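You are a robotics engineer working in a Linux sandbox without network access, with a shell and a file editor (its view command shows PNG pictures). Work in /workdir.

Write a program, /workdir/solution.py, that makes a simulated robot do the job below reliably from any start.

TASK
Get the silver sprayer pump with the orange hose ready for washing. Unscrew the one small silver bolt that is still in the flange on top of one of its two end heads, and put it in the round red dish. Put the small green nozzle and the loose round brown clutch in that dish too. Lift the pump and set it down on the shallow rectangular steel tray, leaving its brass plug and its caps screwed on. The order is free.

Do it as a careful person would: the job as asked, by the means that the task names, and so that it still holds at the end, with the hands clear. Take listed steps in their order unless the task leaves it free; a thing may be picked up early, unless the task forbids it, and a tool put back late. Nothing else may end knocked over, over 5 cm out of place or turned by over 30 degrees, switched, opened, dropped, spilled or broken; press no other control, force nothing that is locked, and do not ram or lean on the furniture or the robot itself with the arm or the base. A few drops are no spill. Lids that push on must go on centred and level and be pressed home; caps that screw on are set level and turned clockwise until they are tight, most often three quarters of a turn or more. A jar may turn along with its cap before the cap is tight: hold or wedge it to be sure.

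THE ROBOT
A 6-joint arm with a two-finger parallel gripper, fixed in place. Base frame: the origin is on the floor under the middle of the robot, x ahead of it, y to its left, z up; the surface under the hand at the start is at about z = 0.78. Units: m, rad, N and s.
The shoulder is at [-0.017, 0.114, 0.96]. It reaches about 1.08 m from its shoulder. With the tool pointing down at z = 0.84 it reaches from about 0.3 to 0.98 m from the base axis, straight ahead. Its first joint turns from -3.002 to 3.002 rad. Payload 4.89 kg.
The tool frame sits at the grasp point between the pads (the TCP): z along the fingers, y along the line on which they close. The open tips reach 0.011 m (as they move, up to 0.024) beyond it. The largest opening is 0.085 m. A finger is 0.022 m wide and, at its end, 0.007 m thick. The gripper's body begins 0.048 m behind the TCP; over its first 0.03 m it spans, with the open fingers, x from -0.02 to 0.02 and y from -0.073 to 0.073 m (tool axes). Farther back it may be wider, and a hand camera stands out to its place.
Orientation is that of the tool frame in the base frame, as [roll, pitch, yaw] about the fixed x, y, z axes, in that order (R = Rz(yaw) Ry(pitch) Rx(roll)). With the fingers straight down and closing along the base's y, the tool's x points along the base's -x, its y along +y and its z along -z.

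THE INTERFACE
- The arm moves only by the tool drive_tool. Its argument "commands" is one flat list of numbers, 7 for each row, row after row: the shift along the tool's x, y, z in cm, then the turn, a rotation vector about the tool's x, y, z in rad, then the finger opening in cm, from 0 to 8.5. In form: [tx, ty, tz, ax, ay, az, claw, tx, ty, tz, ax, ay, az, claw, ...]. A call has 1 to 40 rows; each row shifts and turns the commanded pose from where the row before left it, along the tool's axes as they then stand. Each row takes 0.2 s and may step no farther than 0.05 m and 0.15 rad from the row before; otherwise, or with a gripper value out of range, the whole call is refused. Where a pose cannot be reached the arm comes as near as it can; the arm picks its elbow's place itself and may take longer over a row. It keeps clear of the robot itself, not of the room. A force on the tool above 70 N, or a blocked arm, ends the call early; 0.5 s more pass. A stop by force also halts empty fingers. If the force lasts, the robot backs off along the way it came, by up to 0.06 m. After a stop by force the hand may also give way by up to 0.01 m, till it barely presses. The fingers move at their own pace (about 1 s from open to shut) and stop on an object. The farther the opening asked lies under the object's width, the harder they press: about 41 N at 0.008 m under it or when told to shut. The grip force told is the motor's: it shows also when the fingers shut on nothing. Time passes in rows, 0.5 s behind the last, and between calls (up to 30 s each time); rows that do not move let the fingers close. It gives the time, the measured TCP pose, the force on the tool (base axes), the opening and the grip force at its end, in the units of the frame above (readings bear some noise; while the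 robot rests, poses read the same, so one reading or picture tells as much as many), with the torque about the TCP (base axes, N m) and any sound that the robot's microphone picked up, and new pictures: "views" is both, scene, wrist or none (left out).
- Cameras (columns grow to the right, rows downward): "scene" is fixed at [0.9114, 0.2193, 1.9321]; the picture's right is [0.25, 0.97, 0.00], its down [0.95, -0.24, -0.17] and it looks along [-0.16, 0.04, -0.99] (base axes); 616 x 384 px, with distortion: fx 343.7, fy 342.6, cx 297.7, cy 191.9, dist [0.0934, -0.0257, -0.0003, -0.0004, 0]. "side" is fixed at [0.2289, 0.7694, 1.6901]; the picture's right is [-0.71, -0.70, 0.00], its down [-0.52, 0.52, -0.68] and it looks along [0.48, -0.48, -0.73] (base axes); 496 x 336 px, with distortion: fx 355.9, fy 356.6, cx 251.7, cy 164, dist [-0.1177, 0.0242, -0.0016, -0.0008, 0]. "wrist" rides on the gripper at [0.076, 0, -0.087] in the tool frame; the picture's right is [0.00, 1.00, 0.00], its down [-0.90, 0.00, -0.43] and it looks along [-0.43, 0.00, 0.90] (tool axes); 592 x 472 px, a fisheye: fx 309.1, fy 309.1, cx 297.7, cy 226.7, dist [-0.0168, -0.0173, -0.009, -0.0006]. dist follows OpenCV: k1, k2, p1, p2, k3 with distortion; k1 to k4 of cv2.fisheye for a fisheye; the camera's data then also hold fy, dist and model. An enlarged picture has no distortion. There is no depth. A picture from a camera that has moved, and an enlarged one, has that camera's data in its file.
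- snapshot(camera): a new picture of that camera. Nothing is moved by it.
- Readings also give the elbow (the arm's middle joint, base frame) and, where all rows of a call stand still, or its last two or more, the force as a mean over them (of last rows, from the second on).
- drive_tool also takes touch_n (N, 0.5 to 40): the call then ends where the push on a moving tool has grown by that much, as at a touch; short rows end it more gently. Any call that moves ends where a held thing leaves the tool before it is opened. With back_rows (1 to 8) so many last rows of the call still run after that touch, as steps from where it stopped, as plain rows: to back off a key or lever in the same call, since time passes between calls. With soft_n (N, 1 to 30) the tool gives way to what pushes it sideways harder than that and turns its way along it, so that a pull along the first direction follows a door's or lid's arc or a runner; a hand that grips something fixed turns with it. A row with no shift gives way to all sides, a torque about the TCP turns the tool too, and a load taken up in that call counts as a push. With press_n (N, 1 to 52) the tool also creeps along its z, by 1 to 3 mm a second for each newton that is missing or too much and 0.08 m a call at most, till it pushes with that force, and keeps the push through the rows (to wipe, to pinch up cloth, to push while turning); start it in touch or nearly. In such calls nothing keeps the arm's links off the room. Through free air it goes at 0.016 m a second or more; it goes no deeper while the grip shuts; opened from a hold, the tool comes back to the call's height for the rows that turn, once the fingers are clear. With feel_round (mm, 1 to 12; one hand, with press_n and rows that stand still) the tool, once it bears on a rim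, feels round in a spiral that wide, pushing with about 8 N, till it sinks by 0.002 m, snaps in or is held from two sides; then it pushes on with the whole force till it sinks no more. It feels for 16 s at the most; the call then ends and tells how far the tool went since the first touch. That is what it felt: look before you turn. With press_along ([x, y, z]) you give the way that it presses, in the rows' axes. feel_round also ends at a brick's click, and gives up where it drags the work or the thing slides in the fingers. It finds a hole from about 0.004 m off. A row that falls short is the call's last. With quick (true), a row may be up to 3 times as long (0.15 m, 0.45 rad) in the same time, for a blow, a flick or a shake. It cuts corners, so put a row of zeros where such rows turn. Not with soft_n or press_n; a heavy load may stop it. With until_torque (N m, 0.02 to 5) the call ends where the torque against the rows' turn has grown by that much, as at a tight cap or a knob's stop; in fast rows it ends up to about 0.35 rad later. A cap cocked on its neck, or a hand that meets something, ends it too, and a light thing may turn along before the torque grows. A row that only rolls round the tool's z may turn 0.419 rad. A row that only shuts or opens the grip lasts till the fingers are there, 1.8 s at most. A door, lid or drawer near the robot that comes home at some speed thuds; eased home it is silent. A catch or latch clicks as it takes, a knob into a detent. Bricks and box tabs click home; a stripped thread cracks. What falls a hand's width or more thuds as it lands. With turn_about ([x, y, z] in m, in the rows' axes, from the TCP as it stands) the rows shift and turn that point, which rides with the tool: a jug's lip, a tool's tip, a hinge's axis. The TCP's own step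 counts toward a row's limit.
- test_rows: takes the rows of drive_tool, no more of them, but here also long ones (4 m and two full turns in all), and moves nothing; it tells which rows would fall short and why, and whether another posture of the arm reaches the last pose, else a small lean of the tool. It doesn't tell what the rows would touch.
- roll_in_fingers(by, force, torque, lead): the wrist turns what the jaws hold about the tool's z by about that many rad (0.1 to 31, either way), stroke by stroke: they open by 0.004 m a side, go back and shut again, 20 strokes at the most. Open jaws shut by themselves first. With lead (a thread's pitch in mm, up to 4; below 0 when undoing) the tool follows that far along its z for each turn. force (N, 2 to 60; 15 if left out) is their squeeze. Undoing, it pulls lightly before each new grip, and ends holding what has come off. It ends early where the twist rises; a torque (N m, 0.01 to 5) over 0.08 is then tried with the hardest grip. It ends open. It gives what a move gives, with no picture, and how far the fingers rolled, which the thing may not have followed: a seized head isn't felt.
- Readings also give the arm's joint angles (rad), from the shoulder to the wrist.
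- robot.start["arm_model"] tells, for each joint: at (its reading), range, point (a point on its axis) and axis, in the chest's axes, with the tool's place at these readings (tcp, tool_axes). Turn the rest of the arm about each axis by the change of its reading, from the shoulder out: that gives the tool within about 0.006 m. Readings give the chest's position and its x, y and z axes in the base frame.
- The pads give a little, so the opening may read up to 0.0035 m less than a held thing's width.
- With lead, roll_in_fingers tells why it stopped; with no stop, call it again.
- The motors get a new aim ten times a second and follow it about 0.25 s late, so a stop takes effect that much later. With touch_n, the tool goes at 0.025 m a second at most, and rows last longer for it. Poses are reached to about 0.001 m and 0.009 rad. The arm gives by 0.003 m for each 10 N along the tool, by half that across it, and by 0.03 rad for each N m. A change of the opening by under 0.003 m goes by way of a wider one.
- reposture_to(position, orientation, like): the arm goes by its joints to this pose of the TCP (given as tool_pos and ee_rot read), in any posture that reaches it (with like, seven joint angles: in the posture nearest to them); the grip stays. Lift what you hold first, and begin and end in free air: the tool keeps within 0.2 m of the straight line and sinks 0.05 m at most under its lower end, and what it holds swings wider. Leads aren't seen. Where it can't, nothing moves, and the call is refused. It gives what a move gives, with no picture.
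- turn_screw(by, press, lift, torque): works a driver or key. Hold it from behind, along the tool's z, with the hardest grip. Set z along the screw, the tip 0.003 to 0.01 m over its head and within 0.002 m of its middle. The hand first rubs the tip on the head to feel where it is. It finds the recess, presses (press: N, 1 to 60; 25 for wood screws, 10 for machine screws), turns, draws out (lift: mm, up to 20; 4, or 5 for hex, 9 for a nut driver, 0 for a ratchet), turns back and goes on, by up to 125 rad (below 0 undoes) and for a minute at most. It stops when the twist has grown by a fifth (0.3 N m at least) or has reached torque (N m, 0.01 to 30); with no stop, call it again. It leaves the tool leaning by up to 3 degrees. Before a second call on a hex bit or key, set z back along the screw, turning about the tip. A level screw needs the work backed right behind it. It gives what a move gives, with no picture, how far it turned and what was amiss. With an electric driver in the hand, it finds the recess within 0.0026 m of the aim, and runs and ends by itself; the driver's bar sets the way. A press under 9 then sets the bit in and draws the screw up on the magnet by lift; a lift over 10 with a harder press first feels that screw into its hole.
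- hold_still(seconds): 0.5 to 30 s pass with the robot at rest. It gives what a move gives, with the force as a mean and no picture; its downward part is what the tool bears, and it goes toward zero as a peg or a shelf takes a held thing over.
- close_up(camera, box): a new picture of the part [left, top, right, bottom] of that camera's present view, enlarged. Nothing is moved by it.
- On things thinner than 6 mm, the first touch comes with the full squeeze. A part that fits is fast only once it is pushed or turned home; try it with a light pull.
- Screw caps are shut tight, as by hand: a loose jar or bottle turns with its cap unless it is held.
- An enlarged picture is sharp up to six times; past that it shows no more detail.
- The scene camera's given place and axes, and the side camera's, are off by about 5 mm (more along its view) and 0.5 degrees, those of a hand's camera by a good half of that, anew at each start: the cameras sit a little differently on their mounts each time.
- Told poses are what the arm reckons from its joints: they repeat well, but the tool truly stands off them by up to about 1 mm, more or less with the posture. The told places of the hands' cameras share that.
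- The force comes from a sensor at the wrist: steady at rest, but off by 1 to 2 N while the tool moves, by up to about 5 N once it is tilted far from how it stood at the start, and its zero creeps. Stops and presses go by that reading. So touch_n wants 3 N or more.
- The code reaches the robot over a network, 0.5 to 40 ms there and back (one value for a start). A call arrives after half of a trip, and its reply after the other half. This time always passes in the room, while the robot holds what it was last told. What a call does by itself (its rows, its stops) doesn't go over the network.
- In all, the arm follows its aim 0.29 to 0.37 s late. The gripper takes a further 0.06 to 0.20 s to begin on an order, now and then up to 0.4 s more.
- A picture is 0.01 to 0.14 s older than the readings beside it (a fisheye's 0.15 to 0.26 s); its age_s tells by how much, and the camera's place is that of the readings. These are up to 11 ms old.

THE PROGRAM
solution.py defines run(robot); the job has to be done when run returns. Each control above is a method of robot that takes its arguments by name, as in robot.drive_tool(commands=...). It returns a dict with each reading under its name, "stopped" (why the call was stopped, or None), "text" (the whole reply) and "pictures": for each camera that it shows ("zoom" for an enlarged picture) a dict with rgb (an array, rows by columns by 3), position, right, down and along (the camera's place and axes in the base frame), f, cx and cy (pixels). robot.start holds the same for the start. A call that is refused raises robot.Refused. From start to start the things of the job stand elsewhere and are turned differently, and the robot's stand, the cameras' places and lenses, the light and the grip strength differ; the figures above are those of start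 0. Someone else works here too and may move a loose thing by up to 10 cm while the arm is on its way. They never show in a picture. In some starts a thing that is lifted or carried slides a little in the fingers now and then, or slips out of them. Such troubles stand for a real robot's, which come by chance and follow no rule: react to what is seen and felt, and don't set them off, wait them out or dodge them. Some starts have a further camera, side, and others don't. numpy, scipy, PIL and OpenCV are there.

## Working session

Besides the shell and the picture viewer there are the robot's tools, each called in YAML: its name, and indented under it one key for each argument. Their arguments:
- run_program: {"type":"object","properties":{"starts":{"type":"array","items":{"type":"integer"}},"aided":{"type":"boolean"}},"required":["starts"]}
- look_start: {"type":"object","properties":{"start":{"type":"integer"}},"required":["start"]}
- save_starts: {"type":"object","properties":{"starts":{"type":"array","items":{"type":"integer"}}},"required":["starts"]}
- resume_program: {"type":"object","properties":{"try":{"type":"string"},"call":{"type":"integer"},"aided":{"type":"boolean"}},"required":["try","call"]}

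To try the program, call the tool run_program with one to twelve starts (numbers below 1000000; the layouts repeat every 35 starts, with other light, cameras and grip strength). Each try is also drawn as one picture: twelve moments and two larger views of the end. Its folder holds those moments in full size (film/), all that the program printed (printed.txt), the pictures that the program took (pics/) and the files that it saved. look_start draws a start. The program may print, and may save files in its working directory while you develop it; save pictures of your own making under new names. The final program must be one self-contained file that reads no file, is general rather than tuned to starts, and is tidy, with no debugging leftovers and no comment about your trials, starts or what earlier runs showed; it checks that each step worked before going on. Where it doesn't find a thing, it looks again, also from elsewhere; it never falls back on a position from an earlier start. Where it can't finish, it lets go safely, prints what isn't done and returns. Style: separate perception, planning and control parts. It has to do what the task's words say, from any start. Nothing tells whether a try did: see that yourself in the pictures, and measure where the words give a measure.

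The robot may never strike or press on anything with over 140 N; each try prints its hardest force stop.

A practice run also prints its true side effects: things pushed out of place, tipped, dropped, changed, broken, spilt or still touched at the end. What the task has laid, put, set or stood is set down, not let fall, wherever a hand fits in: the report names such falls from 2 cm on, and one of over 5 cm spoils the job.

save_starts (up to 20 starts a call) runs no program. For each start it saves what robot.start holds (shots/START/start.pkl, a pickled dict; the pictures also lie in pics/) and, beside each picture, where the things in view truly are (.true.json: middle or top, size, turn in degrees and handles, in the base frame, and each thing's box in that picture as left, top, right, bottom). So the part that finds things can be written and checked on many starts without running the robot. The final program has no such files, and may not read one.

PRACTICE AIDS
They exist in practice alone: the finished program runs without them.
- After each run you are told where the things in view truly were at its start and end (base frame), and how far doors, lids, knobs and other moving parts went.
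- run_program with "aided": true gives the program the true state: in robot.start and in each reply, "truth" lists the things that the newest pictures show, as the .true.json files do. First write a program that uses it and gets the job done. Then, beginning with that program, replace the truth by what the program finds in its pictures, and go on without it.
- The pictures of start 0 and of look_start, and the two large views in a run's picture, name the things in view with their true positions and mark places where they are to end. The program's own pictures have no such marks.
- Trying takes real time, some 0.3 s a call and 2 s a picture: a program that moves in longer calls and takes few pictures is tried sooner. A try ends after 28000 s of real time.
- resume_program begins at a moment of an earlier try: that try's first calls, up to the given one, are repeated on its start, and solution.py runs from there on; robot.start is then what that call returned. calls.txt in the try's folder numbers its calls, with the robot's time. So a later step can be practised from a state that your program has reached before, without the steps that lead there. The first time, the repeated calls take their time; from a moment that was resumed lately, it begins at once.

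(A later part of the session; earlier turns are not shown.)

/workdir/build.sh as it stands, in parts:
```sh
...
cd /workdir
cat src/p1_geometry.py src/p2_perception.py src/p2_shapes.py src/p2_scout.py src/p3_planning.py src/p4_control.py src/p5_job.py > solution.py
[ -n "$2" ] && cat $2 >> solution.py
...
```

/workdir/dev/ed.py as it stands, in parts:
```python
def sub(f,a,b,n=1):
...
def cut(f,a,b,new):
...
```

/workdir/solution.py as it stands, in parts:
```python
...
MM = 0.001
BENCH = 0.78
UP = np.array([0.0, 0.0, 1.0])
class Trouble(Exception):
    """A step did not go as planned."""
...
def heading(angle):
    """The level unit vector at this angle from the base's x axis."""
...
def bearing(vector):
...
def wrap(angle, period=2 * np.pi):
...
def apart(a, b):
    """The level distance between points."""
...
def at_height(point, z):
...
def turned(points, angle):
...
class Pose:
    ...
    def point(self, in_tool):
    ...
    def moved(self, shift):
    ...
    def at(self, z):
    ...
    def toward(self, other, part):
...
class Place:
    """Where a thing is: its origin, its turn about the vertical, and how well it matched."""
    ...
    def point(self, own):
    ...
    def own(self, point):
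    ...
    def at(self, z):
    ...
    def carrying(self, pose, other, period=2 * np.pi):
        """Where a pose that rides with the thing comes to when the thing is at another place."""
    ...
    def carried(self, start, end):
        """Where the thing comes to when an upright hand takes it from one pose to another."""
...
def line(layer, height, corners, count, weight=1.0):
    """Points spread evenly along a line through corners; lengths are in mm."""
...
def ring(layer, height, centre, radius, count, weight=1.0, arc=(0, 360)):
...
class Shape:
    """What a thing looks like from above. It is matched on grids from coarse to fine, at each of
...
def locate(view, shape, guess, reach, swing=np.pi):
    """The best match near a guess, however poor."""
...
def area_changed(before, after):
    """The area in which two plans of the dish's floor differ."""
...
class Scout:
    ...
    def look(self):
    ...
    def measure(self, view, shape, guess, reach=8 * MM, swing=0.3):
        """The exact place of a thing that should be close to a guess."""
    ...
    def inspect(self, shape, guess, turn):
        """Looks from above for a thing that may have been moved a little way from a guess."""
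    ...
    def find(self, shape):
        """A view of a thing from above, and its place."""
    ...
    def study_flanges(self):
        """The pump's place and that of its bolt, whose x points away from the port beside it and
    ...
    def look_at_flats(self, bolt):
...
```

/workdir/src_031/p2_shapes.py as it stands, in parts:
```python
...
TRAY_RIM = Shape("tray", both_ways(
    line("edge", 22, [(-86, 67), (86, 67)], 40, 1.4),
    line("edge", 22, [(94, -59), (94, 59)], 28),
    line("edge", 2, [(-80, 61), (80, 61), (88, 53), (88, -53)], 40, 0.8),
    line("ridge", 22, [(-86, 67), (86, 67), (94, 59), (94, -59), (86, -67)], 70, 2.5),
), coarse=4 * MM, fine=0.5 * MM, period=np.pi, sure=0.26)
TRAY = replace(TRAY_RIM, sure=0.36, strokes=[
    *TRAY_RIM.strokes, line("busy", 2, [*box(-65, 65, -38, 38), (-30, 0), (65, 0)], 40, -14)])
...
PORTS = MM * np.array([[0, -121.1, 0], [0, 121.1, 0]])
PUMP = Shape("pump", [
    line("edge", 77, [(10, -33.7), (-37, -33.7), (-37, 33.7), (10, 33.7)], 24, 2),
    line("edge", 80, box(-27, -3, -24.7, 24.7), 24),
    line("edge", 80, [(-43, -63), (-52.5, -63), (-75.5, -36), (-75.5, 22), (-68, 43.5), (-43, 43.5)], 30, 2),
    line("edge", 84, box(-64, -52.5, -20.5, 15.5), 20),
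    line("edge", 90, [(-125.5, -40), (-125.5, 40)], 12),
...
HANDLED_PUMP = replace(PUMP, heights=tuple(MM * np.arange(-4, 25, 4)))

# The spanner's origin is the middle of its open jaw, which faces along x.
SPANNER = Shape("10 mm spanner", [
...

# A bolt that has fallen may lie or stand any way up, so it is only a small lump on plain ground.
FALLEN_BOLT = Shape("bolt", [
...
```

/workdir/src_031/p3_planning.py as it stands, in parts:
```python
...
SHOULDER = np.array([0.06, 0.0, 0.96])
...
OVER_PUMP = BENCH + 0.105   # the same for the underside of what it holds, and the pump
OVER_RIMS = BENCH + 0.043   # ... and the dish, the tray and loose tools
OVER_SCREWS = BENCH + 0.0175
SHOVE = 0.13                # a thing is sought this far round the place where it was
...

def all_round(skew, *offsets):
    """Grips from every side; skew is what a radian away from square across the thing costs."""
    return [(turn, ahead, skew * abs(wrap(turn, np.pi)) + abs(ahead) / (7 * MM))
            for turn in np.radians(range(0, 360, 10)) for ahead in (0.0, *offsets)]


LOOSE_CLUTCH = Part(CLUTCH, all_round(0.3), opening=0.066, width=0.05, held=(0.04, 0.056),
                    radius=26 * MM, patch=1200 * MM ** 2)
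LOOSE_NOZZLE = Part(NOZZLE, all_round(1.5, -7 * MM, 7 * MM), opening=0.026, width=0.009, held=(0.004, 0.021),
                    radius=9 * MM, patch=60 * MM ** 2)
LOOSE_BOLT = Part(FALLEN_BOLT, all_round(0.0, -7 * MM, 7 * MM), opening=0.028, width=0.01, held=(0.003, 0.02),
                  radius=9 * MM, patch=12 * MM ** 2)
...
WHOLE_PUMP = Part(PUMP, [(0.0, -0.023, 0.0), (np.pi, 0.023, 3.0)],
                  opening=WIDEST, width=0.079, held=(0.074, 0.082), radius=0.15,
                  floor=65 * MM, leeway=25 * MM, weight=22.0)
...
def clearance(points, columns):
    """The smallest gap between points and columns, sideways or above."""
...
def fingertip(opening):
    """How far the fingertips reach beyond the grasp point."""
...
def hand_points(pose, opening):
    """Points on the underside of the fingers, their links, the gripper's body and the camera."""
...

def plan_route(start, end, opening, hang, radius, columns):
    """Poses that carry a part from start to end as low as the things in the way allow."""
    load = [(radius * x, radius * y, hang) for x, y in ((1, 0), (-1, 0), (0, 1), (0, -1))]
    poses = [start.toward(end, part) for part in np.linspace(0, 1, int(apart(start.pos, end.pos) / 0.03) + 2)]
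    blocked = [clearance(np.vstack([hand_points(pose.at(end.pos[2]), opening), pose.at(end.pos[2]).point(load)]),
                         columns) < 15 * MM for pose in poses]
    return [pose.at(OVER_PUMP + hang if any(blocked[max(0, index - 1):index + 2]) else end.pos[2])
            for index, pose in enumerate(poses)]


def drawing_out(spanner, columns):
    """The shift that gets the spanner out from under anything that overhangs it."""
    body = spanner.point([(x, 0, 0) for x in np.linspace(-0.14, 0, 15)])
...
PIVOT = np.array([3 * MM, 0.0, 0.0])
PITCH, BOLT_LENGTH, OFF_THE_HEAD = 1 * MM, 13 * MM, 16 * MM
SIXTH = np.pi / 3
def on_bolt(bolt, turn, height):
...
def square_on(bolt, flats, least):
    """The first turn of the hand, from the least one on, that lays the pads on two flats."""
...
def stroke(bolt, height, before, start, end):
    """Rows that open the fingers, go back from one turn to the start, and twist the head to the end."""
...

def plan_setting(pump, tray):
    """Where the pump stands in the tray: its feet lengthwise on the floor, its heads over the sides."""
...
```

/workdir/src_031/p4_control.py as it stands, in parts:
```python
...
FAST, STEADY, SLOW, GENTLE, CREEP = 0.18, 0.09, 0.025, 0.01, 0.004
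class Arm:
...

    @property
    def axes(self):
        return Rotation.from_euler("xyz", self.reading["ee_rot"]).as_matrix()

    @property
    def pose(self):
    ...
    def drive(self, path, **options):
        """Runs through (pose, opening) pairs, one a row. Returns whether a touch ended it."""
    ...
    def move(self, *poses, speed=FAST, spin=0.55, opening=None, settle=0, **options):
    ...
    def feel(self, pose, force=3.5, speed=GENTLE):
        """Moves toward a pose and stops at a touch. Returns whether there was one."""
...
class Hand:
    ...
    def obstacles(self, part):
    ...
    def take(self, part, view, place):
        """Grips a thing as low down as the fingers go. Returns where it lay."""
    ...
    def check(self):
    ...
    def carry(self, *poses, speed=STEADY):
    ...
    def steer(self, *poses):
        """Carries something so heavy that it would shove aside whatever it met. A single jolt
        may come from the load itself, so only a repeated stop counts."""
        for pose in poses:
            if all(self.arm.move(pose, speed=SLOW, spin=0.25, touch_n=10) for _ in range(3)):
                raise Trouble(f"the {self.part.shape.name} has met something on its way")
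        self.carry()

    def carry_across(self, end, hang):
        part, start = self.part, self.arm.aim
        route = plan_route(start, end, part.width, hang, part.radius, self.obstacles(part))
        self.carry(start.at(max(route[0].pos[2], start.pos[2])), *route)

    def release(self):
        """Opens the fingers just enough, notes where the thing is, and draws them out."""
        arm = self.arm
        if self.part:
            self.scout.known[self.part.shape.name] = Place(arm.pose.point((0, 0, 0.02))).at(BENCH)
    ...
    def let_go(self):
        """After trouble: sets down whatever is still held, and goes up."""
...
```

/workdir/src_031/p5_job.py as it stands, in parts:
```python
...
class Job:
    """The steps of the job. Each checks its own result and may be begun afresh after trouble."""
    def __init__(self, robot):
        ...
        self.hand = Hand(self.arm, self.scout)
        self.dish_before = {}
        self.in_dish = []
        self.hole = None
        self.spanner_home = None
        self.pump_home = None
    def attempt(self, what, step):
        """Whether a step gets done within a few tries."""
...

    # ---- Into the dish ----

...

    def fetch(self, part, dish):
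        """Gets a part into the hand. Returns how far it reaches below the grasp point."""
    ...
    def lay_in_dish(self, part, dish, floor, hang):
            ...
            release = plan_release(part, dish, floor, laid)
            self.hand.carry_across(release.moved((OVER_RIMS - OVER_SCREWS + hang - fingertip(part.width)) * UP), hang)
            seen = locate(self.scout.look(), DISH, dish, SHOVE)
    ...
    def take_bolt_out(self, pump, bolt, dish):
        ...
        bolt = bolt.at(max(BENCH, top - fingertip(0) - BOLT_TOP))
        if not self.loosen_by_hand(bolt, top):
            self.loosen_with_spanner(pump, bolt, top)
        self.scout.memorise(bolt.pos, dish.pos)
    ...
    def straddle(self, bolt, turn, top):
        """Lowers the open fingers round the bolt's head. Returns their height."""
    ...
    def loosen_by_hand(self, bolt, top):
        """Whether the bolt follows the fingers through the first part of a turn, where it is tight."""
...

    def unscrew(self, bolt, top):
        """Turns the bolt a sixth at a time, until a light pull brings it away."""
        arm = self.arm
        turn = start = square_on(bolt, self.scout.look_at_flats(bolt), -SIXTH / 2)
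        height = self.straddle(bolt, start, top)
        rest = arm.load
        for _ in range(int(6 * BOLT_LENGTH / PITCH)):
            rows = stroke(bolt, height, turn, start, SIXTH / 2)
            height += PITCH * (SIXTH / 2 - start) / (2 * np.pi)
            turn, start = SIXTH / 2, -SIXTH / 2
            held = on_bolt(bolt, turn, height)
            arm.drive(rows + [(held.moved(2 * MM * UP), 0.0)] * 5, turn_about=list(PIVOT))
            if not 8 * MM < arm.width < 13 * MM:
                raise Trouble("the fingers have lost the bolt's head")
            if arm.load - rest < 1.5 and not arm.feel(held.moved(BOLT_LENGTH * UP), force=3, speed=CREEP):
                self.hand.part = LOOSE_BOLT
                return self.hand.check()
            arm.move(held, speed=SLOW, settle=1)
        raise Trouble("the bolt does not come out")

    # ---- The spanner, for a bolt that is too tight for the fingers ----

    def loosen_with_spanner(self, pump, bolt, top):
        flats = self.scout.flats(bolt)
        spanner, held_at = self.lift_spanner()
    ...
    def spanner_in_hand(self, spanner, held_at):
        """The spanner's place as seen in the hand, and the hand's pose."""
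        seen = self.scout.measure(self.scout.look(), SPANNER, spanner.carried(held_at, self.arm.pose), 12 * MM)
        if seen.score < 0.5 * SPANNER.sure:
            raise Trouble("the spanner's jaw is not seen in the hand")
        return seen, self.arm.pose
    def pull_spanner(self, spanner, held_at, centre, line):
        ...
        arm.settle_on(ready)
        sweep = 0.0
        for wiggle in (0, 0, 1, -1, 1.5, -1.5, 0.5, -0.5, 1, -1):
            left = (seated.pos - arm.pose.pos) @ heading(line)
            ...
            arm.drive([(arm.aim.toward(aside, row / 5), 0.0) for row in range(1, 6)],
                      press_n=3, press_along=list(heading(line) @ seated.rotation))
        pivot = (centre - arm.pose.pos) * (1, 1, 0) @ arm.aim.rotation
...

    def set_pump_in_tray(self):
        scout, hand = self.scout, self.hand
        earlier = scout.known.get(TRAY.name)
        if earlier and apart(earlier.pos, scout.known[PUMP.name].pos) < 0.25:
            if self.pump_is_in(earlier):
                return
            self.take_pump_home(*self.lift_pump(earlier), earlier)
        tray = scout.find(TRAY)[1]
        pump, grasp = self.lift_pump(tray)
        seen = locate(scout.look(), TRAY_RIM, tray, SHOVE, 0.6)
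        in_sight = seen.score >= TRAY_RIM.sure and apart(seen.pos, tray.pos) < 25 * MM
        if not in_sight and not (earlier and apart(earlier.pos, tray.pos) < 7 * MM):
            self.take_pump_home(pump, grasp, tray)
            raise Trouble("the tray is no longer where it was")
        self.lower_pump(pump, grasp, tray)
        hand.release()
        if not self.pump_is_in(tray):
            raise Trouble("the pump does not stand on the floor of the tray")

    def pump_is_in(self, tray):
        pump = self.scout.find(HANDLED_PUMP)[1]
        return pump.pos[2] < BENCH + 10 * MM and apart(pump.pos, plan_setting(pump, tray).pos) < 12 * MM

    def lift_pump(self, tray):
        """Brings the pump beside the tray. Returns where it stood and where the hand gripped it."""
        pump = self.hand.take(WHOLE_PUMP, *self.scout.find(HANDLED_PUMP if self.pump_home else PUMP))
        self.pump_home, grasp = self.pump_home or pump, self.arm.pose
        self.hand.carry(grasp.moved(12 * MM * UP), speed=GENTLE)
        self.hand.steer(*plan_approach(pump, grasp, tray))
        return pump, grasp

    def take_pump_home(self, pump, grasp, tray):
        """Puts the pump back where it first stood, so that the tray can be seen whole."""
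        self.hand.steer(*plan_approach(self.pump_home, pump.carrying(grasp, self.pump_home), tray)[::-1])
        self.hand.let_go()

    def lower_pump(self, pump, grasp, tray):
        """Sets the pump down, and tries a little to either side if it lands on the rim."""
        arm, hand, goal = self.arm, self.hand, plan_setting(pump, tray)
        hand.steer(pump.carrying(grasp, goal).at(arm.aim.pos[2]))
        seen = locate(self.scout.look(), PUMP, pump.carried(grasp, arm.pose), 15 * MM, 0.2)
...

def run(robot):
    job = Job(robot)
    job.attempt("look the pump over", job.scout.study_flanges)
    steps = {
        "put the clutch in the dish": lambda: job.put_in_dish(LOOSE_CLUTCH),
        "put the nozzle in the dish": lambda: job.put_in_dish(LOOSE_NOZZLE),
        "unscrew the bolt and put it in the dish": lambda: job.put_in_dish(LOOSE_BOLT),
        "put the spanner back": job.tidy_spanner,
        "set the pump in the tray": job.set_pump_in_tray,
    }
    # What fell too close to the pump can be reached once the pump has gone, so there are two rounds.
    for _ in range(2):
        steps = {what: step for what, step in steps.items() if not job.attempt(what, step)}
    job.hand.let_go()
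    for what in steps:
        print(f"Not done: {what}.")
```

```bash
cd /workdir; cat > /tmp/e.py <<'EOF'
exec(open('/workdir/dev/ed.py').read())
J, P, C, S = 'p5_job.py', 'p3_planning.py', 'p4_control.py', 'p2_shapes.py'

cut(S, "# The spanner's origin is the middle", "# A bolt that has fallen", '''# The spanner's origin is the middle of its open jaw, which faces along x. In the hand only
# the jaw shows, and the pads fix its direction.
JAW = Shape("jaw", [
    ring("edge", 6, (0, 0), 11.2, 18, 2, arc=(45, 315)),
    line("edge", 6, [(9, 5.3), (-2, 5.3), (-4.3, 0), (-2, -5.3), (9, -5.3)], 12, 2),
    ring("light", 6, (0, 0), 8, 8, 2, arc=(60, 300)),
    line("light", 6, [(0, 0), (10, 0)], 4, -1),
    ring("light", 6, (0, 0), 15, 8, -1, arc=(-130, 130)),
], coarse=1 * MM, fine=0.3 * MM, period=0.0, sure=0.25)

SPANNER = Shape("10 mm spanner", [
    *JAW.strokes,
    line("edge", 4, [(-13, 3.9), (-100, 3.9)], 16),
    line("edge", 4, [(-13, -3.9), (-100, -3.9)], 16),
], coarse=2 * MM, fine=0.3 * MM, sure=0.66)

''')

sub(P, '''def all_round(skew, *offsets):
    """Grips from every side; skew is what a radian away from square across the thing costs."""
    return [(turn, ahead, skew * abs(wrap(turn, np.pi)) + abs(ahead) / (7 * MM))
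            for turn in np.radians(range(0, 360, 10)) for ahead in (0.0, *offsets)]
''', '''def all_round(skew, *offsets):
    """Grips from every side; skew is what a radian away from square across the thing costs."""
    return [(turn, ahead, skew * abs(wrap(turn, np.pi)) + abs(ahead / (7 * MM)) ** 3)
            for turn in np.radians(range(0, 360, 10)) for ahead in (0.0, *offsets, *np.negative(offsets))]
''')
sub(P, "all_round(1.5, -7 * MM, 7 * MM)", "all_round(1.5, 7 * MM, 10 * MM)")
sub(P, "all_round(0.0, -7 * MM, 7 * MM)", "all_round(0.0, 7 * MM, 10 * MM)")
cut(P, "def plan_route(", "def drawing_out(", '''def plan_route(start, end, dish, part, hang, columns):
    """Poses that carry a part to a pose over the dish, as low as the things in the way allow.
    They cross the rim on the robot's side, where the hand can pick up what may fall beside it."""
    gate = end.moved((dish.pos - 0.11 * heading(bearing(dish.pos - SHOULDER)) - end.point((0, 0, hang))) * (1, 1, 0))
    poses = [first.toward(last, share).at(end.pos[2]) for first, last in ((start, gate), (gate, end))
             for share in np.linspace(0, 1, int(apart(first.pos, last.pos) / 0.03) + 2)]
    load = [(part.radius * x, part.radius * y, hang) for x, y in ((1, 0), (-1, 0), (0, 1), (0, -1))]
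    blocked = [clearance(np.vstack([hand_points(pose, part.width), pose.point(load)]), columns) < 15 * MM
               for pose in poses]
    return [pose.at(OVER_PUMP + hang) if any(blocked[max(0, index - 1):index + 2]) else pose
            for index, pose in enumerate(poses)]


''')
cut(P, "def plan_setting(", None, '''def plan_setting(pump, tray, outer):
    """Where the pump stands in the tray: its feet lengthwise on the floor, its heads over the
    sides, and its outer point (in its own axes) away from the robot."""
    angle = max((tray.angle, tray.angle + np.pi), key=lambda angle: turned(outer, angle) @ (tray.pos - SHOULDER))
    return Place(at_height(tray.pos, pump.pos[2]) + 38 * MM * heading(angle), pump.angle + wrap(angle - pump.angle))


def plan_approach(pump, grasp, goal):
    """Poses that lift the pump, draw it out lengthwise from among its neighbours, and bring it
    beside its goal, where the hand's camera sees the tray past it."""
    lifted = grasp.at(BENCH + WHOLE_PUMP.floor + fingertip(WHOLE_PUMP.width) + 0.042)
    over = pump.carrying(lifted, goal)
    sides = [over.moved(side * 0.17 * heading(over.yaw + np.pi / 2) + 0.03 * heading(over.yaw)) for side in (1, -1)]
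    beside = max(sides, key=lambda pose: apart(pose.pos, SHOULDER))
    lengthwise = heading(pump.angle + np.pi / 2)
    return lifted, lifted.moved(np.clip((beside.pos - lifted.pos) @ lengthwise, -0.08, 0.08) * lengthwise), beside
''')

sub(C, '''    @property
    def load(self):
        """The downward force on the tool."""
        return -self.reading["wrist_force"][2]
''', '''    @property
    def force(self):
        return np.array(self.reading["wrist_force"])
''')
sub(C, '''        for pose in poses:
            if all(self.arm.move(pose, speed=SLOW, spin=0.25, touch_n=10) for _ in range(3)):
                raise Trouble(f"the {self.part.shape.name} has met something on its way")
        self.carry()

    def carry_across(self, end, hang):
        part, start = self.part, self.arm.aim
        route = plan_route(start, end, part.width, hang, part.radius, self.obstacles(part))
''', '''        for pose in poses:
            for _ in range(3):
                stopped = self.arm.move(pose, speed=SLOW, spin=0.25, touch_n=10)
                self.check()
                if not stopped:
                    break
            else:
                raise Trouble(f"the {self.part.shape.name} has met something on its way")
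        self.carry()

    def carry_to_dish(self, end, dish, hang):
        start = self.arm.aim
        route = plan_route(start, end, dish, self.part, hang, self.obstacles(self.part))
''')

sub(J, '''        self.dish_before = {}
        self.in_dish = []
        self.hole = None
''', '''        self.under_way = self.floor_before = None
        self.in_dish = []
        self.bolt_on_pump = PORTS[0]
        self.hole = None
''')
cut(J, "    # ---- Into the dish ----", "    def fetch(", '''    def look_pump_over(self):
        pump, bolt = self.scout.study_flanges()
        self.bolt_on_pump = pump.own(bolt.pos)

    # ---- Into the dish ----

    def put_in_dish(self, part):
        dish, floor = self.scout.dish()
        if self.under_way is not part:
            self.under_way, self.floor_before = part, floor
        if not self.has_arrived(part, dish, floor):
            hang = self.fetch(part, dish)
            self.lay_in_dish(part, dish, floor, hang)
            dish, floor = self.scout.dish()
            if not self.has_arrived(part, dish, floor):
                raise Trouble(f"the {part.shape.name} is not seen in the dish")
        self.in_dish.append((self.scout.known[part.shape.name].pos - dish.pos, part.radius))

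    def has_arrived(self, part, dish, floor):
        """Whether a part was last seen in the dish, or left the fingers by it and shows as a change there."""
        last = self.scout.known.get(part.shape.name)
        if last is None or last.score > 0:
            return last and apart(last.pos, dish.pos) < 0.07
        return apart(last.pos, dish.pos) < 0.11 and area_changed(self.floor_before, floor) > part.patch

''')
sub(J, "self.hand.carry_across(release.moved((OVER_RIMS - OVER_SCREWS + hang - fingertip(part.width)) * UP), hang)",
       "above = release.moved((OVER_RIMS - OVER_SCREWS + hang - fingertip(part.width)) * UP)\n            self.hand.carry_to_dish(above, dish, hang)")
sub(J, '''        if not self.loosen_by_hand(bolt, top):
''', '''        loosened_earlier = self.hole is not None
        if not loosened_earlier and not self.loosen_by_hand(bolt, top):
''')
cut(J, "    def unscrew(", "    # ---- The spanner, for", '''    def unscrew(self, bolt, top):
        """Turns the bolt a sixth at a time, until a light pull brings it away. The hand gives way
        to sideways strain, which would bind the bolt in its hole."""
        arm = self.arm
        turn = start = square_on(bolt, self.scout.look_at_flats(bolt), -SIXTH / 2)
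        height = self.straddle(bolt, start, top)
        rest = arm.force
        for _ in range(int(6 * BOLT_LENGTH / PITCH)):
            rows = stroke(bolt, height, turn, start, SIXTH / 2)
            height += PITCH * (SIXTH / 2 - start) / (2 * np.pi)
            turn, start = SIXTH / 2, -SIXTH / 2
            held = on_bolt(bolt, turn, height)
            arm.drive(rows + [(held.moved(2 * MM * UP), 0.0)] * 5, turn_about=list(PIVOT))
            if not 8 * MM < arm.width < 13 * MM:
                raise Trouble("the fingers have lost the bolt's head")
            strain = arm.force - rest
            if strain[2] > -2.2 and not arm.feel(held.moved(BOLT_LENGTH * UP), force=3, speed=CREEP):
                self.hand.part = LOOSE_BOLT
                return self.hand.check()
            arm.move(held, speed=SLOW, settle=1)
            bolt = replace(bolt, pos=bolt.pos + 0.04 * MM * strain.clip(-4, 4) * (1, 1, 0))
        raise Trouble("the bolt does not come out")

''')
sub(J, '''        seen = self.scout.measure(self.scout.look(), SPANNER, spanner.carried(held_at, self.arm.pose), 12 * MM)
        if seen.score < 0.5 * SPANNER.sure:
''', '''        seen = self.scout.measure(self.scout.look(), JAW, spanner.carried(held_at, self.arm.pose), 12 * MM)
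        if seen.score < JAW.sure:
''')
sub(J, '''        sweep = 0.0
''', '''        sweep, push = 0.0, max(1.0, 3.3 - arm.force @ heading(line))
''')
sub(J, "press_n=3, press_along", "press_n=float(push), press_along")
cut(J, "    def set_pump_in_tray(", "    def lower_pump(", '''    def set_pump_in_tray(self):
        scout, hand = self.scout, self.hand
        earlier = scout.known.get(TRAY.name)
        if earlier and apart(earlier.pos, scout.known[PUMP.name].pos) < 0.25:
            if self.pump_is_in(earlier):
                return
            if scout.inspect(TRAY, earlier, 0.0)[1].score < TRAY.sure:
                self.take_pump_home(*self.lift_pump(earlier), earlier)
        tray = scout.find(TRAY)[1]
        pump, grasp = self.lift_pump(tray)
        seen = locate(scout.look(), TRAY_RIM, tray, SHOVE, 0.6)
        in_sight = seen.score >= TRAY_RIM.sure and apart(seen.pos, tray.pos) < 25 * MM
        if not in_sight and not (earlier and apart(earlier.pos, tray.pos) < 7 * MM):
            self.take_pump_home(pump, grasp, tray)
            raise Trouble("the tray is no longer where it was")
        self.lower_pump(pump, grasp, tray)
        hand.release()
        if not self.pump_is_in(tray):
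            raise Trouble("the pump does not stand on the floor of the tray")

    def setting(self, pump, tray):
        """The pump's place in the tray, with the bolt's end toward the open bench."""
        return plan_setting(pump, tray, self.bolt_on_pump)

    def pump_is_in(self, tray):
        pump = self.scout.find(HANDLED_PUMP)[1]
        return pump.pos[2] < BENCH + 10 * MM and apart(pump.pos, self.setting(pump, tray).pos) < 12 * MM

    def lift_pump(self, tray):
        """Brings the pump beside the tray. Returns where it stood and where the hand gripped it."""
        pump = self.hand.take(WHOLE_PUMP, *self.scout.find(HANDLED_PUMP if self.pump_home else PUMP))
        self.pump_home, grasp = self.pump_home or pump, self.arm.pose
        self.hand.carry(grasp.moved(12 * MM * UP), speed=GENTLE)
        self.hand.steer(*plan_approach(pump, grasp, self.setting(pump, tray)))
        return pump, grasp

    def take_pump_home(self, pump, grasp, tray):
        """Puts the pump back where it first stood, so that the tray can be seen whole."""
        home = self.pump_home
        self.hand.steer(*plan_approach(home, pump.carrying(grasp, home), self.setting(home, tray))[::-1])
        self.hand.let_go()

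''')
sub(J, "self.hand, plan_setting(pump, tray)", "self.hand, self.setting(pump, tray)")
cut(J, "def run(robot):", None, '''def run(robot):
    job = Job(robot)
    job.attempt("look the pump over", job.look_pump_over)
    steps = {
        "put the clutch in the dish": lambda: job.put_in_dish(LOOSE_CLUTCH),
        "put the nozzle in the dish": lambda: job.put_in_dish(LOOSE_NOZZLE),
        "set the pump in the tray": job.set_pump_in_tray,
        "unscrew the bolt and put it in the dish": lambda: job.put_in_dish(LOOSE_BOLT),
        "put the spanner back": job.tidy_spanner,
        "leave the pump standing in the tray": job.set_pump_in_tray,
    }
    # What fell too close to the pump can be reached once the pump has gone, so there are two rounds.
    for _ in range(2):
        steps = {what: step for what, step in steps.items() if not job.attempt(what, step)}
    job.hand.let_go()
    for what in steps:
        print(f"Not done: {what}.")
''')
EOF
python3 /tmp/e.py && ./build.sh dev && grep -n "arm.load\|carry_across" solution.py; sed -i 's/^JAW = .*$//' dev/t9.py; python3 dev/t9.py | awk '{print $1,$2,$(NF-3),$(NF-2),$NF}' | tr '\n' ';'
```

```text
awk: cmd. line:1: (FILENAME=- FNR=1) fatal: attempt to access field -2
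```

```bash
cd /workdir && ls && wc -l src/*.py solution.py && cat build.sh && cat dev/t9.py
```

```text
__pycache__
build.sh
dev
pics
runs
shots
solution.py
src
src_031
start0
v
   117 src/p1_geometry.py
   257 src/p2_perception.py
   135 src/p2_scout.py
   110 src/p2_shapes.py
   281 src/p3_planning.py
   192 src/p4_control.py
   312 src/p5_job.py
  1466 solution.py
  2870 total
#!/bin/bash
# build.sh [dev] [extra]
cd /workdir
cat src/p1_geometry.py src/p2_perception.py src/p2_shapes.py src/p2_scout.py src/p3_planning.py src/p4_control.py src/p5_job.py > solution.py
[ -n "$2" ] && cat $2 >> solution.py
[ "$1" = dev ] && cat dev/trace.py >> solution.py
python3 -m py_compile solution.py && python3 -m pyflakes solution.py 2>/dev/null; true
exec(open('/workdir/dev/core.py').read())
import re,glob

print(JAW.radius)
for f in sorted(glob.glob('runs/0[23]*/log.txt')):
    run=f.split('/')[1]; n=0
    for l in open(f):
        m=re.search(r'locate V(\d+) 10 mm spanner P\((\S+) (\S+) (\S+) a(\S+) s\S+ 0.012 0.3 -> P\((\S+) (\S+) \S+ a(\S+) s(\S+)\)',l)
        if not m: continue
        n+=1
        if n>5: break
        v=load(run,int(m[1])); pos,yaw,_=v.d['pose']
        g=Place(MM*np.array([float(m[i]) for i in (2,3,4)]),yaw+np.pi)
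        p=locate(v,JAW,g,12*MM)
        old=MM*np.array([float(m[6]),float(m[7]),float(m[4])])
        h=Place(pos,yaw)
        print(run,m[1],'guess',np.round(h.own(g.pos)[:2]*1000,1),'old',np.round(h.own(old)[:2]*1000,1),'%.1f'%np.degrees(wrap(np.radians(float(m[8]))-g.angle)),m[9],'new',np.round(h.own(p.pos)[:2]*1000,1),'%.1f %.2f'%(np.degrees(wrap(p.angle-g.angle)),p.score))
```

```bash
cd /workdir && cat src/p5_job.py
```

```text
# ======================================================================================
# The job
# ======================================================================================

TRIES = 4
SWEEP = 0.75


class Job:
    """The steps of the job. Each checks its own result and may be begun afresh after trouble."""

    def __init__(self, robot):
        self.arm = Arm(robot)
        self.scout = Scout(robot, self.arm)
        self.hand = Hand(self.arm, self.scout)
        self.under_way = self.floor_before = None
        self.in_dish = []
        self.bolt_on_pump = PORTS[0]
        self.hole = None
        self.spanner_home = None
        self.pump_home = None

    def attempt(self, what, step):
        """Whether a step gets done within a few tries."""
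        for _ in range(TRIES):
            try:
                step()
                return True
            except Trouble as trouble:
                print(f"While trying to {what}: {trouble}.")
                self.hand.let_go()
        return False

    def look_pump_over(self):
        pump, bolt = self.scout.study_flanges()
        self.bolt_on_pump = pump.own(bolt.pos)

    # ---- Into the dish ----

    def put_in_dish(self, part):
        dish, floor = self.scout.dish()
        if self.under_way is not part:
            self.under_way, self.floor_before = part, floor
        if not self.has_arrived(part, dish, floor):
            hang = self.fetch(part, dish)
            self.lay_in_dish(part, dish, floor, hang)
            dish, floor = self.scout.dish()
            if not self.has_arrived(part, dish, floor):
                raise Trouble(f"the {part.shape.name} is not seen in the dish")
        self.in_dish.append((self.scout.known[part.shape.name].pos - dish.pos, part.radius))

    def has_arrived(self, part, dish, floor):
        """Whether a part was last seen in the dish, or left the fingers by it and shows as a change there."""
        last = self.scout.known.get(part.shape.name)
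        if last is None or last.score > 0:
            return last and apart(last.pos, dish.pos) < 0.07
        return apart(last.pos, dish.pos) < 0.11 and area_changed(self.floor_before, floor) > part.patch

    def fetch(self, part, dish):
        """Gets a part into the hand. Returns how far it reaches below the grasp point."""
        if part is not LOOSE_BOLT:
            self.hand.take(part, *self.scout.find(part.shape))
            return fingertip(part.width)
        pump, bolt = self.scout.study_flanges()
        if bolt.score > 0:
            self.take_bolt_out(pump, bolt, dish)
            return fingertip(part.width) + BOLT_LENGTH
        if self.hole is None:
            raise Trouble("no bolt is seen in the flanges")
        elsewhere = [(self.hole, 10 * MM), (dish.pos + DISH_RIM * UP, 76 * MM)]
        self.hand.take(part, *self.scout.find_fallen(part.shape, elsewhere))
        return fingertip(part.width)

    def lay_in_dish(self, part, dish, floor, hang):
        for _ in range(3):
            laid = np.reshape([(*(dish.pos + spot)[:2], radius, BENCH + 0.02) for spot, radius in self.in_dish], (-1, 4))
            release = plan_release(part, dish, floor, laid)
            above = release.moved((OVER_RIMS - OVER_SCREWS + hang - fingertip(part.width)) * UP)
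            self.hand.carry_to_dish(above, dish, hang)
            seen = locate(self.scout.look(), DISH, dish, SHOVE)
            if apart(seen.pos, dish.pos) < 10 * MM:
                self.hand.ease(release)
                return self.hand.release()
            dish, floor = seen, None
        raise Trouble("the dish is not under the hand")

    # ---- The bolt ----

    def take_bolt_out(self, pump, bolt, dish):
        top = self.touch_bolt(bolt)
        bolt = bolt.at(max(BENCH, top - fingertip(0) - BOLT_TOP))
        loosened_earlier = self.hole is not None
        if not loosened_earlier and not self.loosen_by_hand(bolt, top):
            self.loosen_with_spanner(pump, bolt, top)
        self.scout.memorise(bolt.pos, dish.pos)
        self.hole, self.scout.known[FALLEN_BOLT.name] = bolt.pos + BOLT_TOP * UP, Place(bolt.pos)
        self.unscrew(bolt, top)

    def touch_bolt(self, bolt):
        """The height of the tool at which the shut fingers touch the bolt's top."""
        above = on_bolt(bolt, 0, BENCH + BOLT_TOP + fingertip(0) + 12 * MM).moved(3 * MM * heading(bolt.angle))
        self.arm.travel(above, 0.0)
        touched = self.arm.feel(above.moved(-16.5 * MM * UP), force=3, speed=CREEP)
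        top = self.arm.pose.pos[2]
        self.arm.move(above, speed=SLOW)
        if not touched or top < above.pos[2] - 15 * MM:
            raise Trouble("the bolt's head is not felt")
        return top

    def straddle(self, bolt, turn, top):
        """Lowers the open fingers round the bolt's head. Returns their height."""
        pose = on_bolt(bolt, turn, top - 4.6 * MM)
        self.arm.travel(pose.moved(12 * MM * UP), OFF_THE_HEAD)
        if self.arm.feel(pose, speed=CREEP) and self.arm.pose.pos[2] > pose.pos[2] + 1.5 * MM:
            raise Trouble("the fingers do not get round the bolt's head")
        self.arm.move(pose, speed=GENTLE, settle=1)
        return pose.pos[2]

    def loosen_by_hand(self, bolt, top):
        """Whether the bolt follows the fingers through the first part of a turn, where it is tight."""
        flats, gained = self.scout.look_at_flats(bolt), 0.0
        while gained < SIXTH / 2:
            start = square_on(bolt, flats, -0.7)
            turn = min(0.7, 0.7 - start)
            height = self.straddle(bolt, start, top)
            self.arm.drive(stroke(bolt, height, start, start, start + turn), turn_about=list(PIVOT))
            self.arm.grip(OFF_THE_HEAD)
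            before, flats = flats, self.scout.look_at_flats(bolt)
            followed = wrap(flats - before - turn / 2, SIXTH) + turn / 2
            if followed < 0.35 * turn:
                return False
            gained += followed
        return True

    def unscrew(self, bolt, top):
        """Turns the bolt a sixth at a time, until a light pull brings it away. The hand gives way
        to sideways strain, which would bind the bolt in its hole."""
        arm = self.arm
        turn = start = square_on(bolt, self.scout.look_at_flats(bolt), -SIXTH / 2)
        height = self.straddle(bolt, start, top)
        rest = arm.force
        for _ in range(int(6 * BOLT_LENGTH / PITCH)):
            rows = stroke(bolt, height, turn, start, SIXTH / 2)
            height += PITCH * (SIXTH / 2 - start) / (2 * np.pi)
            turn, start = SIXTH / 2, -SIXTH / 2
            held = on_bolt(bolt, turn, height)
            arm.drive(rows + [(held.moved(2 * MM * UP), 0.0)] * 5, turn_about=list(PIVOT))
            if not 8 * MM < arm.width < 13 * MM:
                raise Trouble("the fingers have lost the bolt's head")
            strain = arm.force - rest
            if strain[2] > -2.2 and not arm.feel(held.moved(BOLT_LENGTH * UP), force=3, speed=CREEP):
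                self.hand.part = LOOSE_BOLT
                return self.hand.check()
            arm.move(held, speed=SLOW, settle=1)
            bolt = replace(bolt, pos=bolt.pos + 0.04 * MM * strain.clip(-4, 4) * (1, 1, 0))
        raise Trouble("the bolt does not come out")

    # ---- The spanner, for a bolt that is too tight for the fingers ----

    def loosen_with_spanner(self, pump, bolt, top):
        flats = self.scout.flats(bolt)
        spanner, held_at = self.lift_spanner()
        for _ in range(3):
            self.pull_spanner(spanner, held_at, at_height(bolt.pos, top - 3.4 * MM), spanner_line(pump, bolt, flats, SWEEP))
            spanner, held_at = self.spanner_in_hand(spanner, held_at)
            before, flats = flats, self.scout.flats(bolt)
            if abs(wrap(flats - before, SIXTH)) > 0.15:
                return self.lay_spanner_back(spanner, held_at)
        self.lay_spanner_back(spanner, held_at)
        raise Trouble("the spanner has not turned the bolt")

    def lift_spanner(self):
        spanner = self.hand.take(LOOSE_SPANNER, *self.scout.find(SPANNER))
        self.spanner_home, grasp = self.spanner_home or spanner, self.arm.aim
        clear = grasp.moved(4 * MM * UP + drawing_out(spanner, self.hand.obstacles(LOOSE_SPANNER)))
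        self.hand.carry(grasp.moved(4 * MM * UP), speed=GENTLE)
        self.hand.carry(clear, clear.at(OVER_PUMP + fingertip(0)))
        return self.spanner_in_hand(spanner, grasp)

    def spanner_in_hand(self, spanner, held_at):
        """The spanner's place as seen in the hand, and the hand's pose."""
        seen = self.scout.measure(self.scout.look(), JAW, spanner.carried(held_at, self.arm.pose), 12 * MM)
        if seen.score < JAW.sure:
            raise Trouble("the spanner's jaw is not seen in the hand")
        return seen, self.arm.pose

    def pull_spanner(self, spanner, held_at, centre, line):
        """Pushes the jaw onto the head along a line, turns it and draws it off."""
        arm, jaw = self.arm, (spanner.pos - held_at.pos) * (1, 1, 0) @ held_at.rotation
        seated = Pose.placing(jaw, centre, natural(line + held_at.yaw - spanner.angle, centre))
        ready = seated.moved(-20 * MM * heading(line))
        self.hand.carry(arm.aim.at(OVER_PUMP + fingertip(0)), ready.at(OVER_PUMP + fingertip(0)), ready)
        arm.settle_on(ready)
        sweep, push = 0.0, max(1.0, 3.3 - arm.force @ heading(line))
        for wiggle in (0, 0, 1, -1, 1.5, -1.5, 0.5, -0.5, 1, -1):
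            left = (seated.pos - arm.pose.pos) @ heading(line)
            if left < 2.5 * MM:
                sweep = SWEEP
                break
            aside = seated.moved(wiggle * MM * heading(line + np.pi / 2) - left * heading(line))
            arm.drive([(arm.aim.toward(aside, row / 5), 0.0) for row in range(1, 6)],
                      press_n=float(push), press_along=list(heading(line) @ seated.rotation))
        pivot = (centre - arm.pose.pos) * (1, 1, 0) @ arm.aim.rotation
        turns = sweep * np.array([*np.linspace(0, 1, 16), 1, 0.93])
        arm.drive([(Pose.placing(pivot, centre, seated.yaw + turn), 0.0) for turn in turns])
        self.hand.carry(arm.aim.moved(-25 * MM * heading(line + turns[-1])), speed=SLOW)

    def lay_spanner_back(self, spanner, held_at):
        hand, home = self.hand, self.spanner_home
        back = spanner.carrying(held_at, home).at(BENCH + fingertip(0) + 5 * MM)
        back = replace(back, yaw=natural(back.yaw, back.pos))
        clear = back.moved(drawing_out(home, hand.obstacles(LOOSE_SPANNER)))
        hand.carry(self.arm.aim.at(OVER_PUMP + fingertip(0)), clear.at(OVER_PUMP + fingertip(0)), clear)
        hand.ease(back, SLOW)
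        hand.ease(self.arm.aim.moved(-7 * MM * UP), CREEP)
        hand.release()
        self.scout.known[SPANNER.name] = home

    def tidy_spanner(self):
        """Makes sure that a borrowed spanner lies where it was found."""
        if self.spanner_home and not self.spanner_is_home():
            self.lay_spanner_back(*self.lift_spanner())
            if not self.spanner_is_home():
                raise Trouble("the spanner is out of its place")

    def spanner_is_home(self):
        spanner, home = self.scout.find(SPANNER)[1], self.spanner_home
        return apart(spanner.pos, home.pos) < 0.03 and abs(wrap(spanner.angle - home.angle)) < 0.25

    # ---- The pump ----

    def set_pump_in_tray(self):
        scout, hand = self.scout, self.hand
        earlier = scout.known.get(TRAY.name)
        if earlier and apart(earlier.pos, scout.known[PUMP.name].pos) < 0.25:
            if self.pump_is_in(earlier):
                return
            if scout.inspect(TRAY, earlier, 0.0)[1].score < TRAY.sure:
                self.take_pump_home(*self.lift_pump(earlier), earlier)
        tray = scout.find(TRAY)[1]
        pump, grasp = self.lift_pump(tray)
        seen = locate(scout.look(), TRAY_RIM, tray, SHOVE, 0.6)
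        in_sight = seen.score >= TRAY_RIM.sure and apart(seen.pos, tray.pos) < 25 * MM
        if not in_sight and not (earlier and apart(earlier.pos, tray.pos) < 7 * MM):
            self.take_pump_home(pump, grasp, tray)
            raise Trouble("the tray is no longer where it was")
        self.lower_pump(pump, grasp, tray)
        hand.release()
        if not self.pump_is_in(tray):
            raise Trouble("the pump does not stand on the floor of the tray")

    def setting(self, pump, tray):
        """The pump's place in the tray, with the bolt's end toward the open bench."""
        return plan_setting(pump, tray, self.bolt_on_pump)

    def pump_is_in(self, tray):
        pump = self.scout.find(HANDLED_PUMP)[1]
        return pump.pos[2] < BENCH + 10 * MM and apart(pump.pos, self.setting(pump, tray).pos) < 12 * MM

    def lift_pump(self, tray):
        """Brings the pump beside the tray. Returns where it stood and where the hand gripped it."""
        pump = self.hand.take(WHOLE_PUMP, *self.scout.find(HANDLED_PUMP if self.pump_home else PUMP))
        self.pump_home, grasp = self.pump_home or pump, self.arm.pose
        self.hand.carry(grasp.moved(12 * MM * UP), speed=GENTLE)
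        self.hand.steer(*plan_approach(pump, grasp, self.setting(pump, tray)))
        return pump, grasp

    def take_pump_home(self, pump, grasp, tray):
        """Puts the pump back where it first stood, so that the tray can be seen whole."""
        home = self.pump_home
        self.hand.steer(*plan_approach(home, pump.carrying(grasp, home), self.setting(home, tray))[::-1])
        self.hand.let_go()

    def lower_pump(self, pump, grasp, tray):
        """Sets the pump down, and tries a little to either side if it lands on the rim."""
        arm, hand, goal = self.arm, self.hand, self.setting(pump, tray)
        hand.steer(pump.carrying(grasp, goal).at(arm.aim.pos[2]))
        seen = locate(self.scout.look(), PUMP, pump.carried(grasp, arm.pose), 15 * MM, 0.2)
        over = seen.carrying(arm.pose, goal) if seen.score > PUMP.sure else arm.aim
        over, landings = over.at(arm.aim.pos[2]), []
        floor = BENCH + WHOLE_PUMP.floor + fingertip(WHOLE_PUMP.width) + TRAY_FLOOR
        for shift in (0, -4, -8, 4):
            above = over.moved(shift * MM * heading(goal.angle))
            hand.carry(arm.aim.at(over.pos[2]), above, speed=SLOW)
            hand.ease(above.at(floor - 12 * MM))
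            if arm.pose.pos[2] < floor + 4 * MM:
                return
            landings.append((arm.pose.pos[2], above))
        lowest = min(landings, key=lambda landing: landing[0])[1]
        hand.carry(arm.aim.at(over.pos[2]), lowest, speed=SLOW)
        hand.ease(lowest.at(floor - 12 * MM))


def run(robot):
    job = Job(robot)
    job.attempt("look the pump over", job.look_pump_over)
    steps = {
        "put the clutch in the dish": lambda: job.put_in_dish(LOOSE_CLUTCH),
        "put the nozzle in the dish": lambda: job.put_in_dish(LOOSE_NOZZLE),
        "set the pump in the tray": job.set_pump_in_tray,
        "unscrew the bolt and put it in the dish": lambda: job.put_in_dish(LOOSE_BOLT),
        "put the spanner back": job.tidy_spanner,
        "leave the pump standing in the tray": job.set_pump_in_tray,
    }
    # What fell too close to the pump can be reached once the pump has gone, so there are two rounds.
    for _ in range(2):
        steps = {what: step for what, step in steps.items() if not job.attempt(what, step)}
    job.hand.let_go()
    for what in steps:
        print(f"Not done: {what}.")
```

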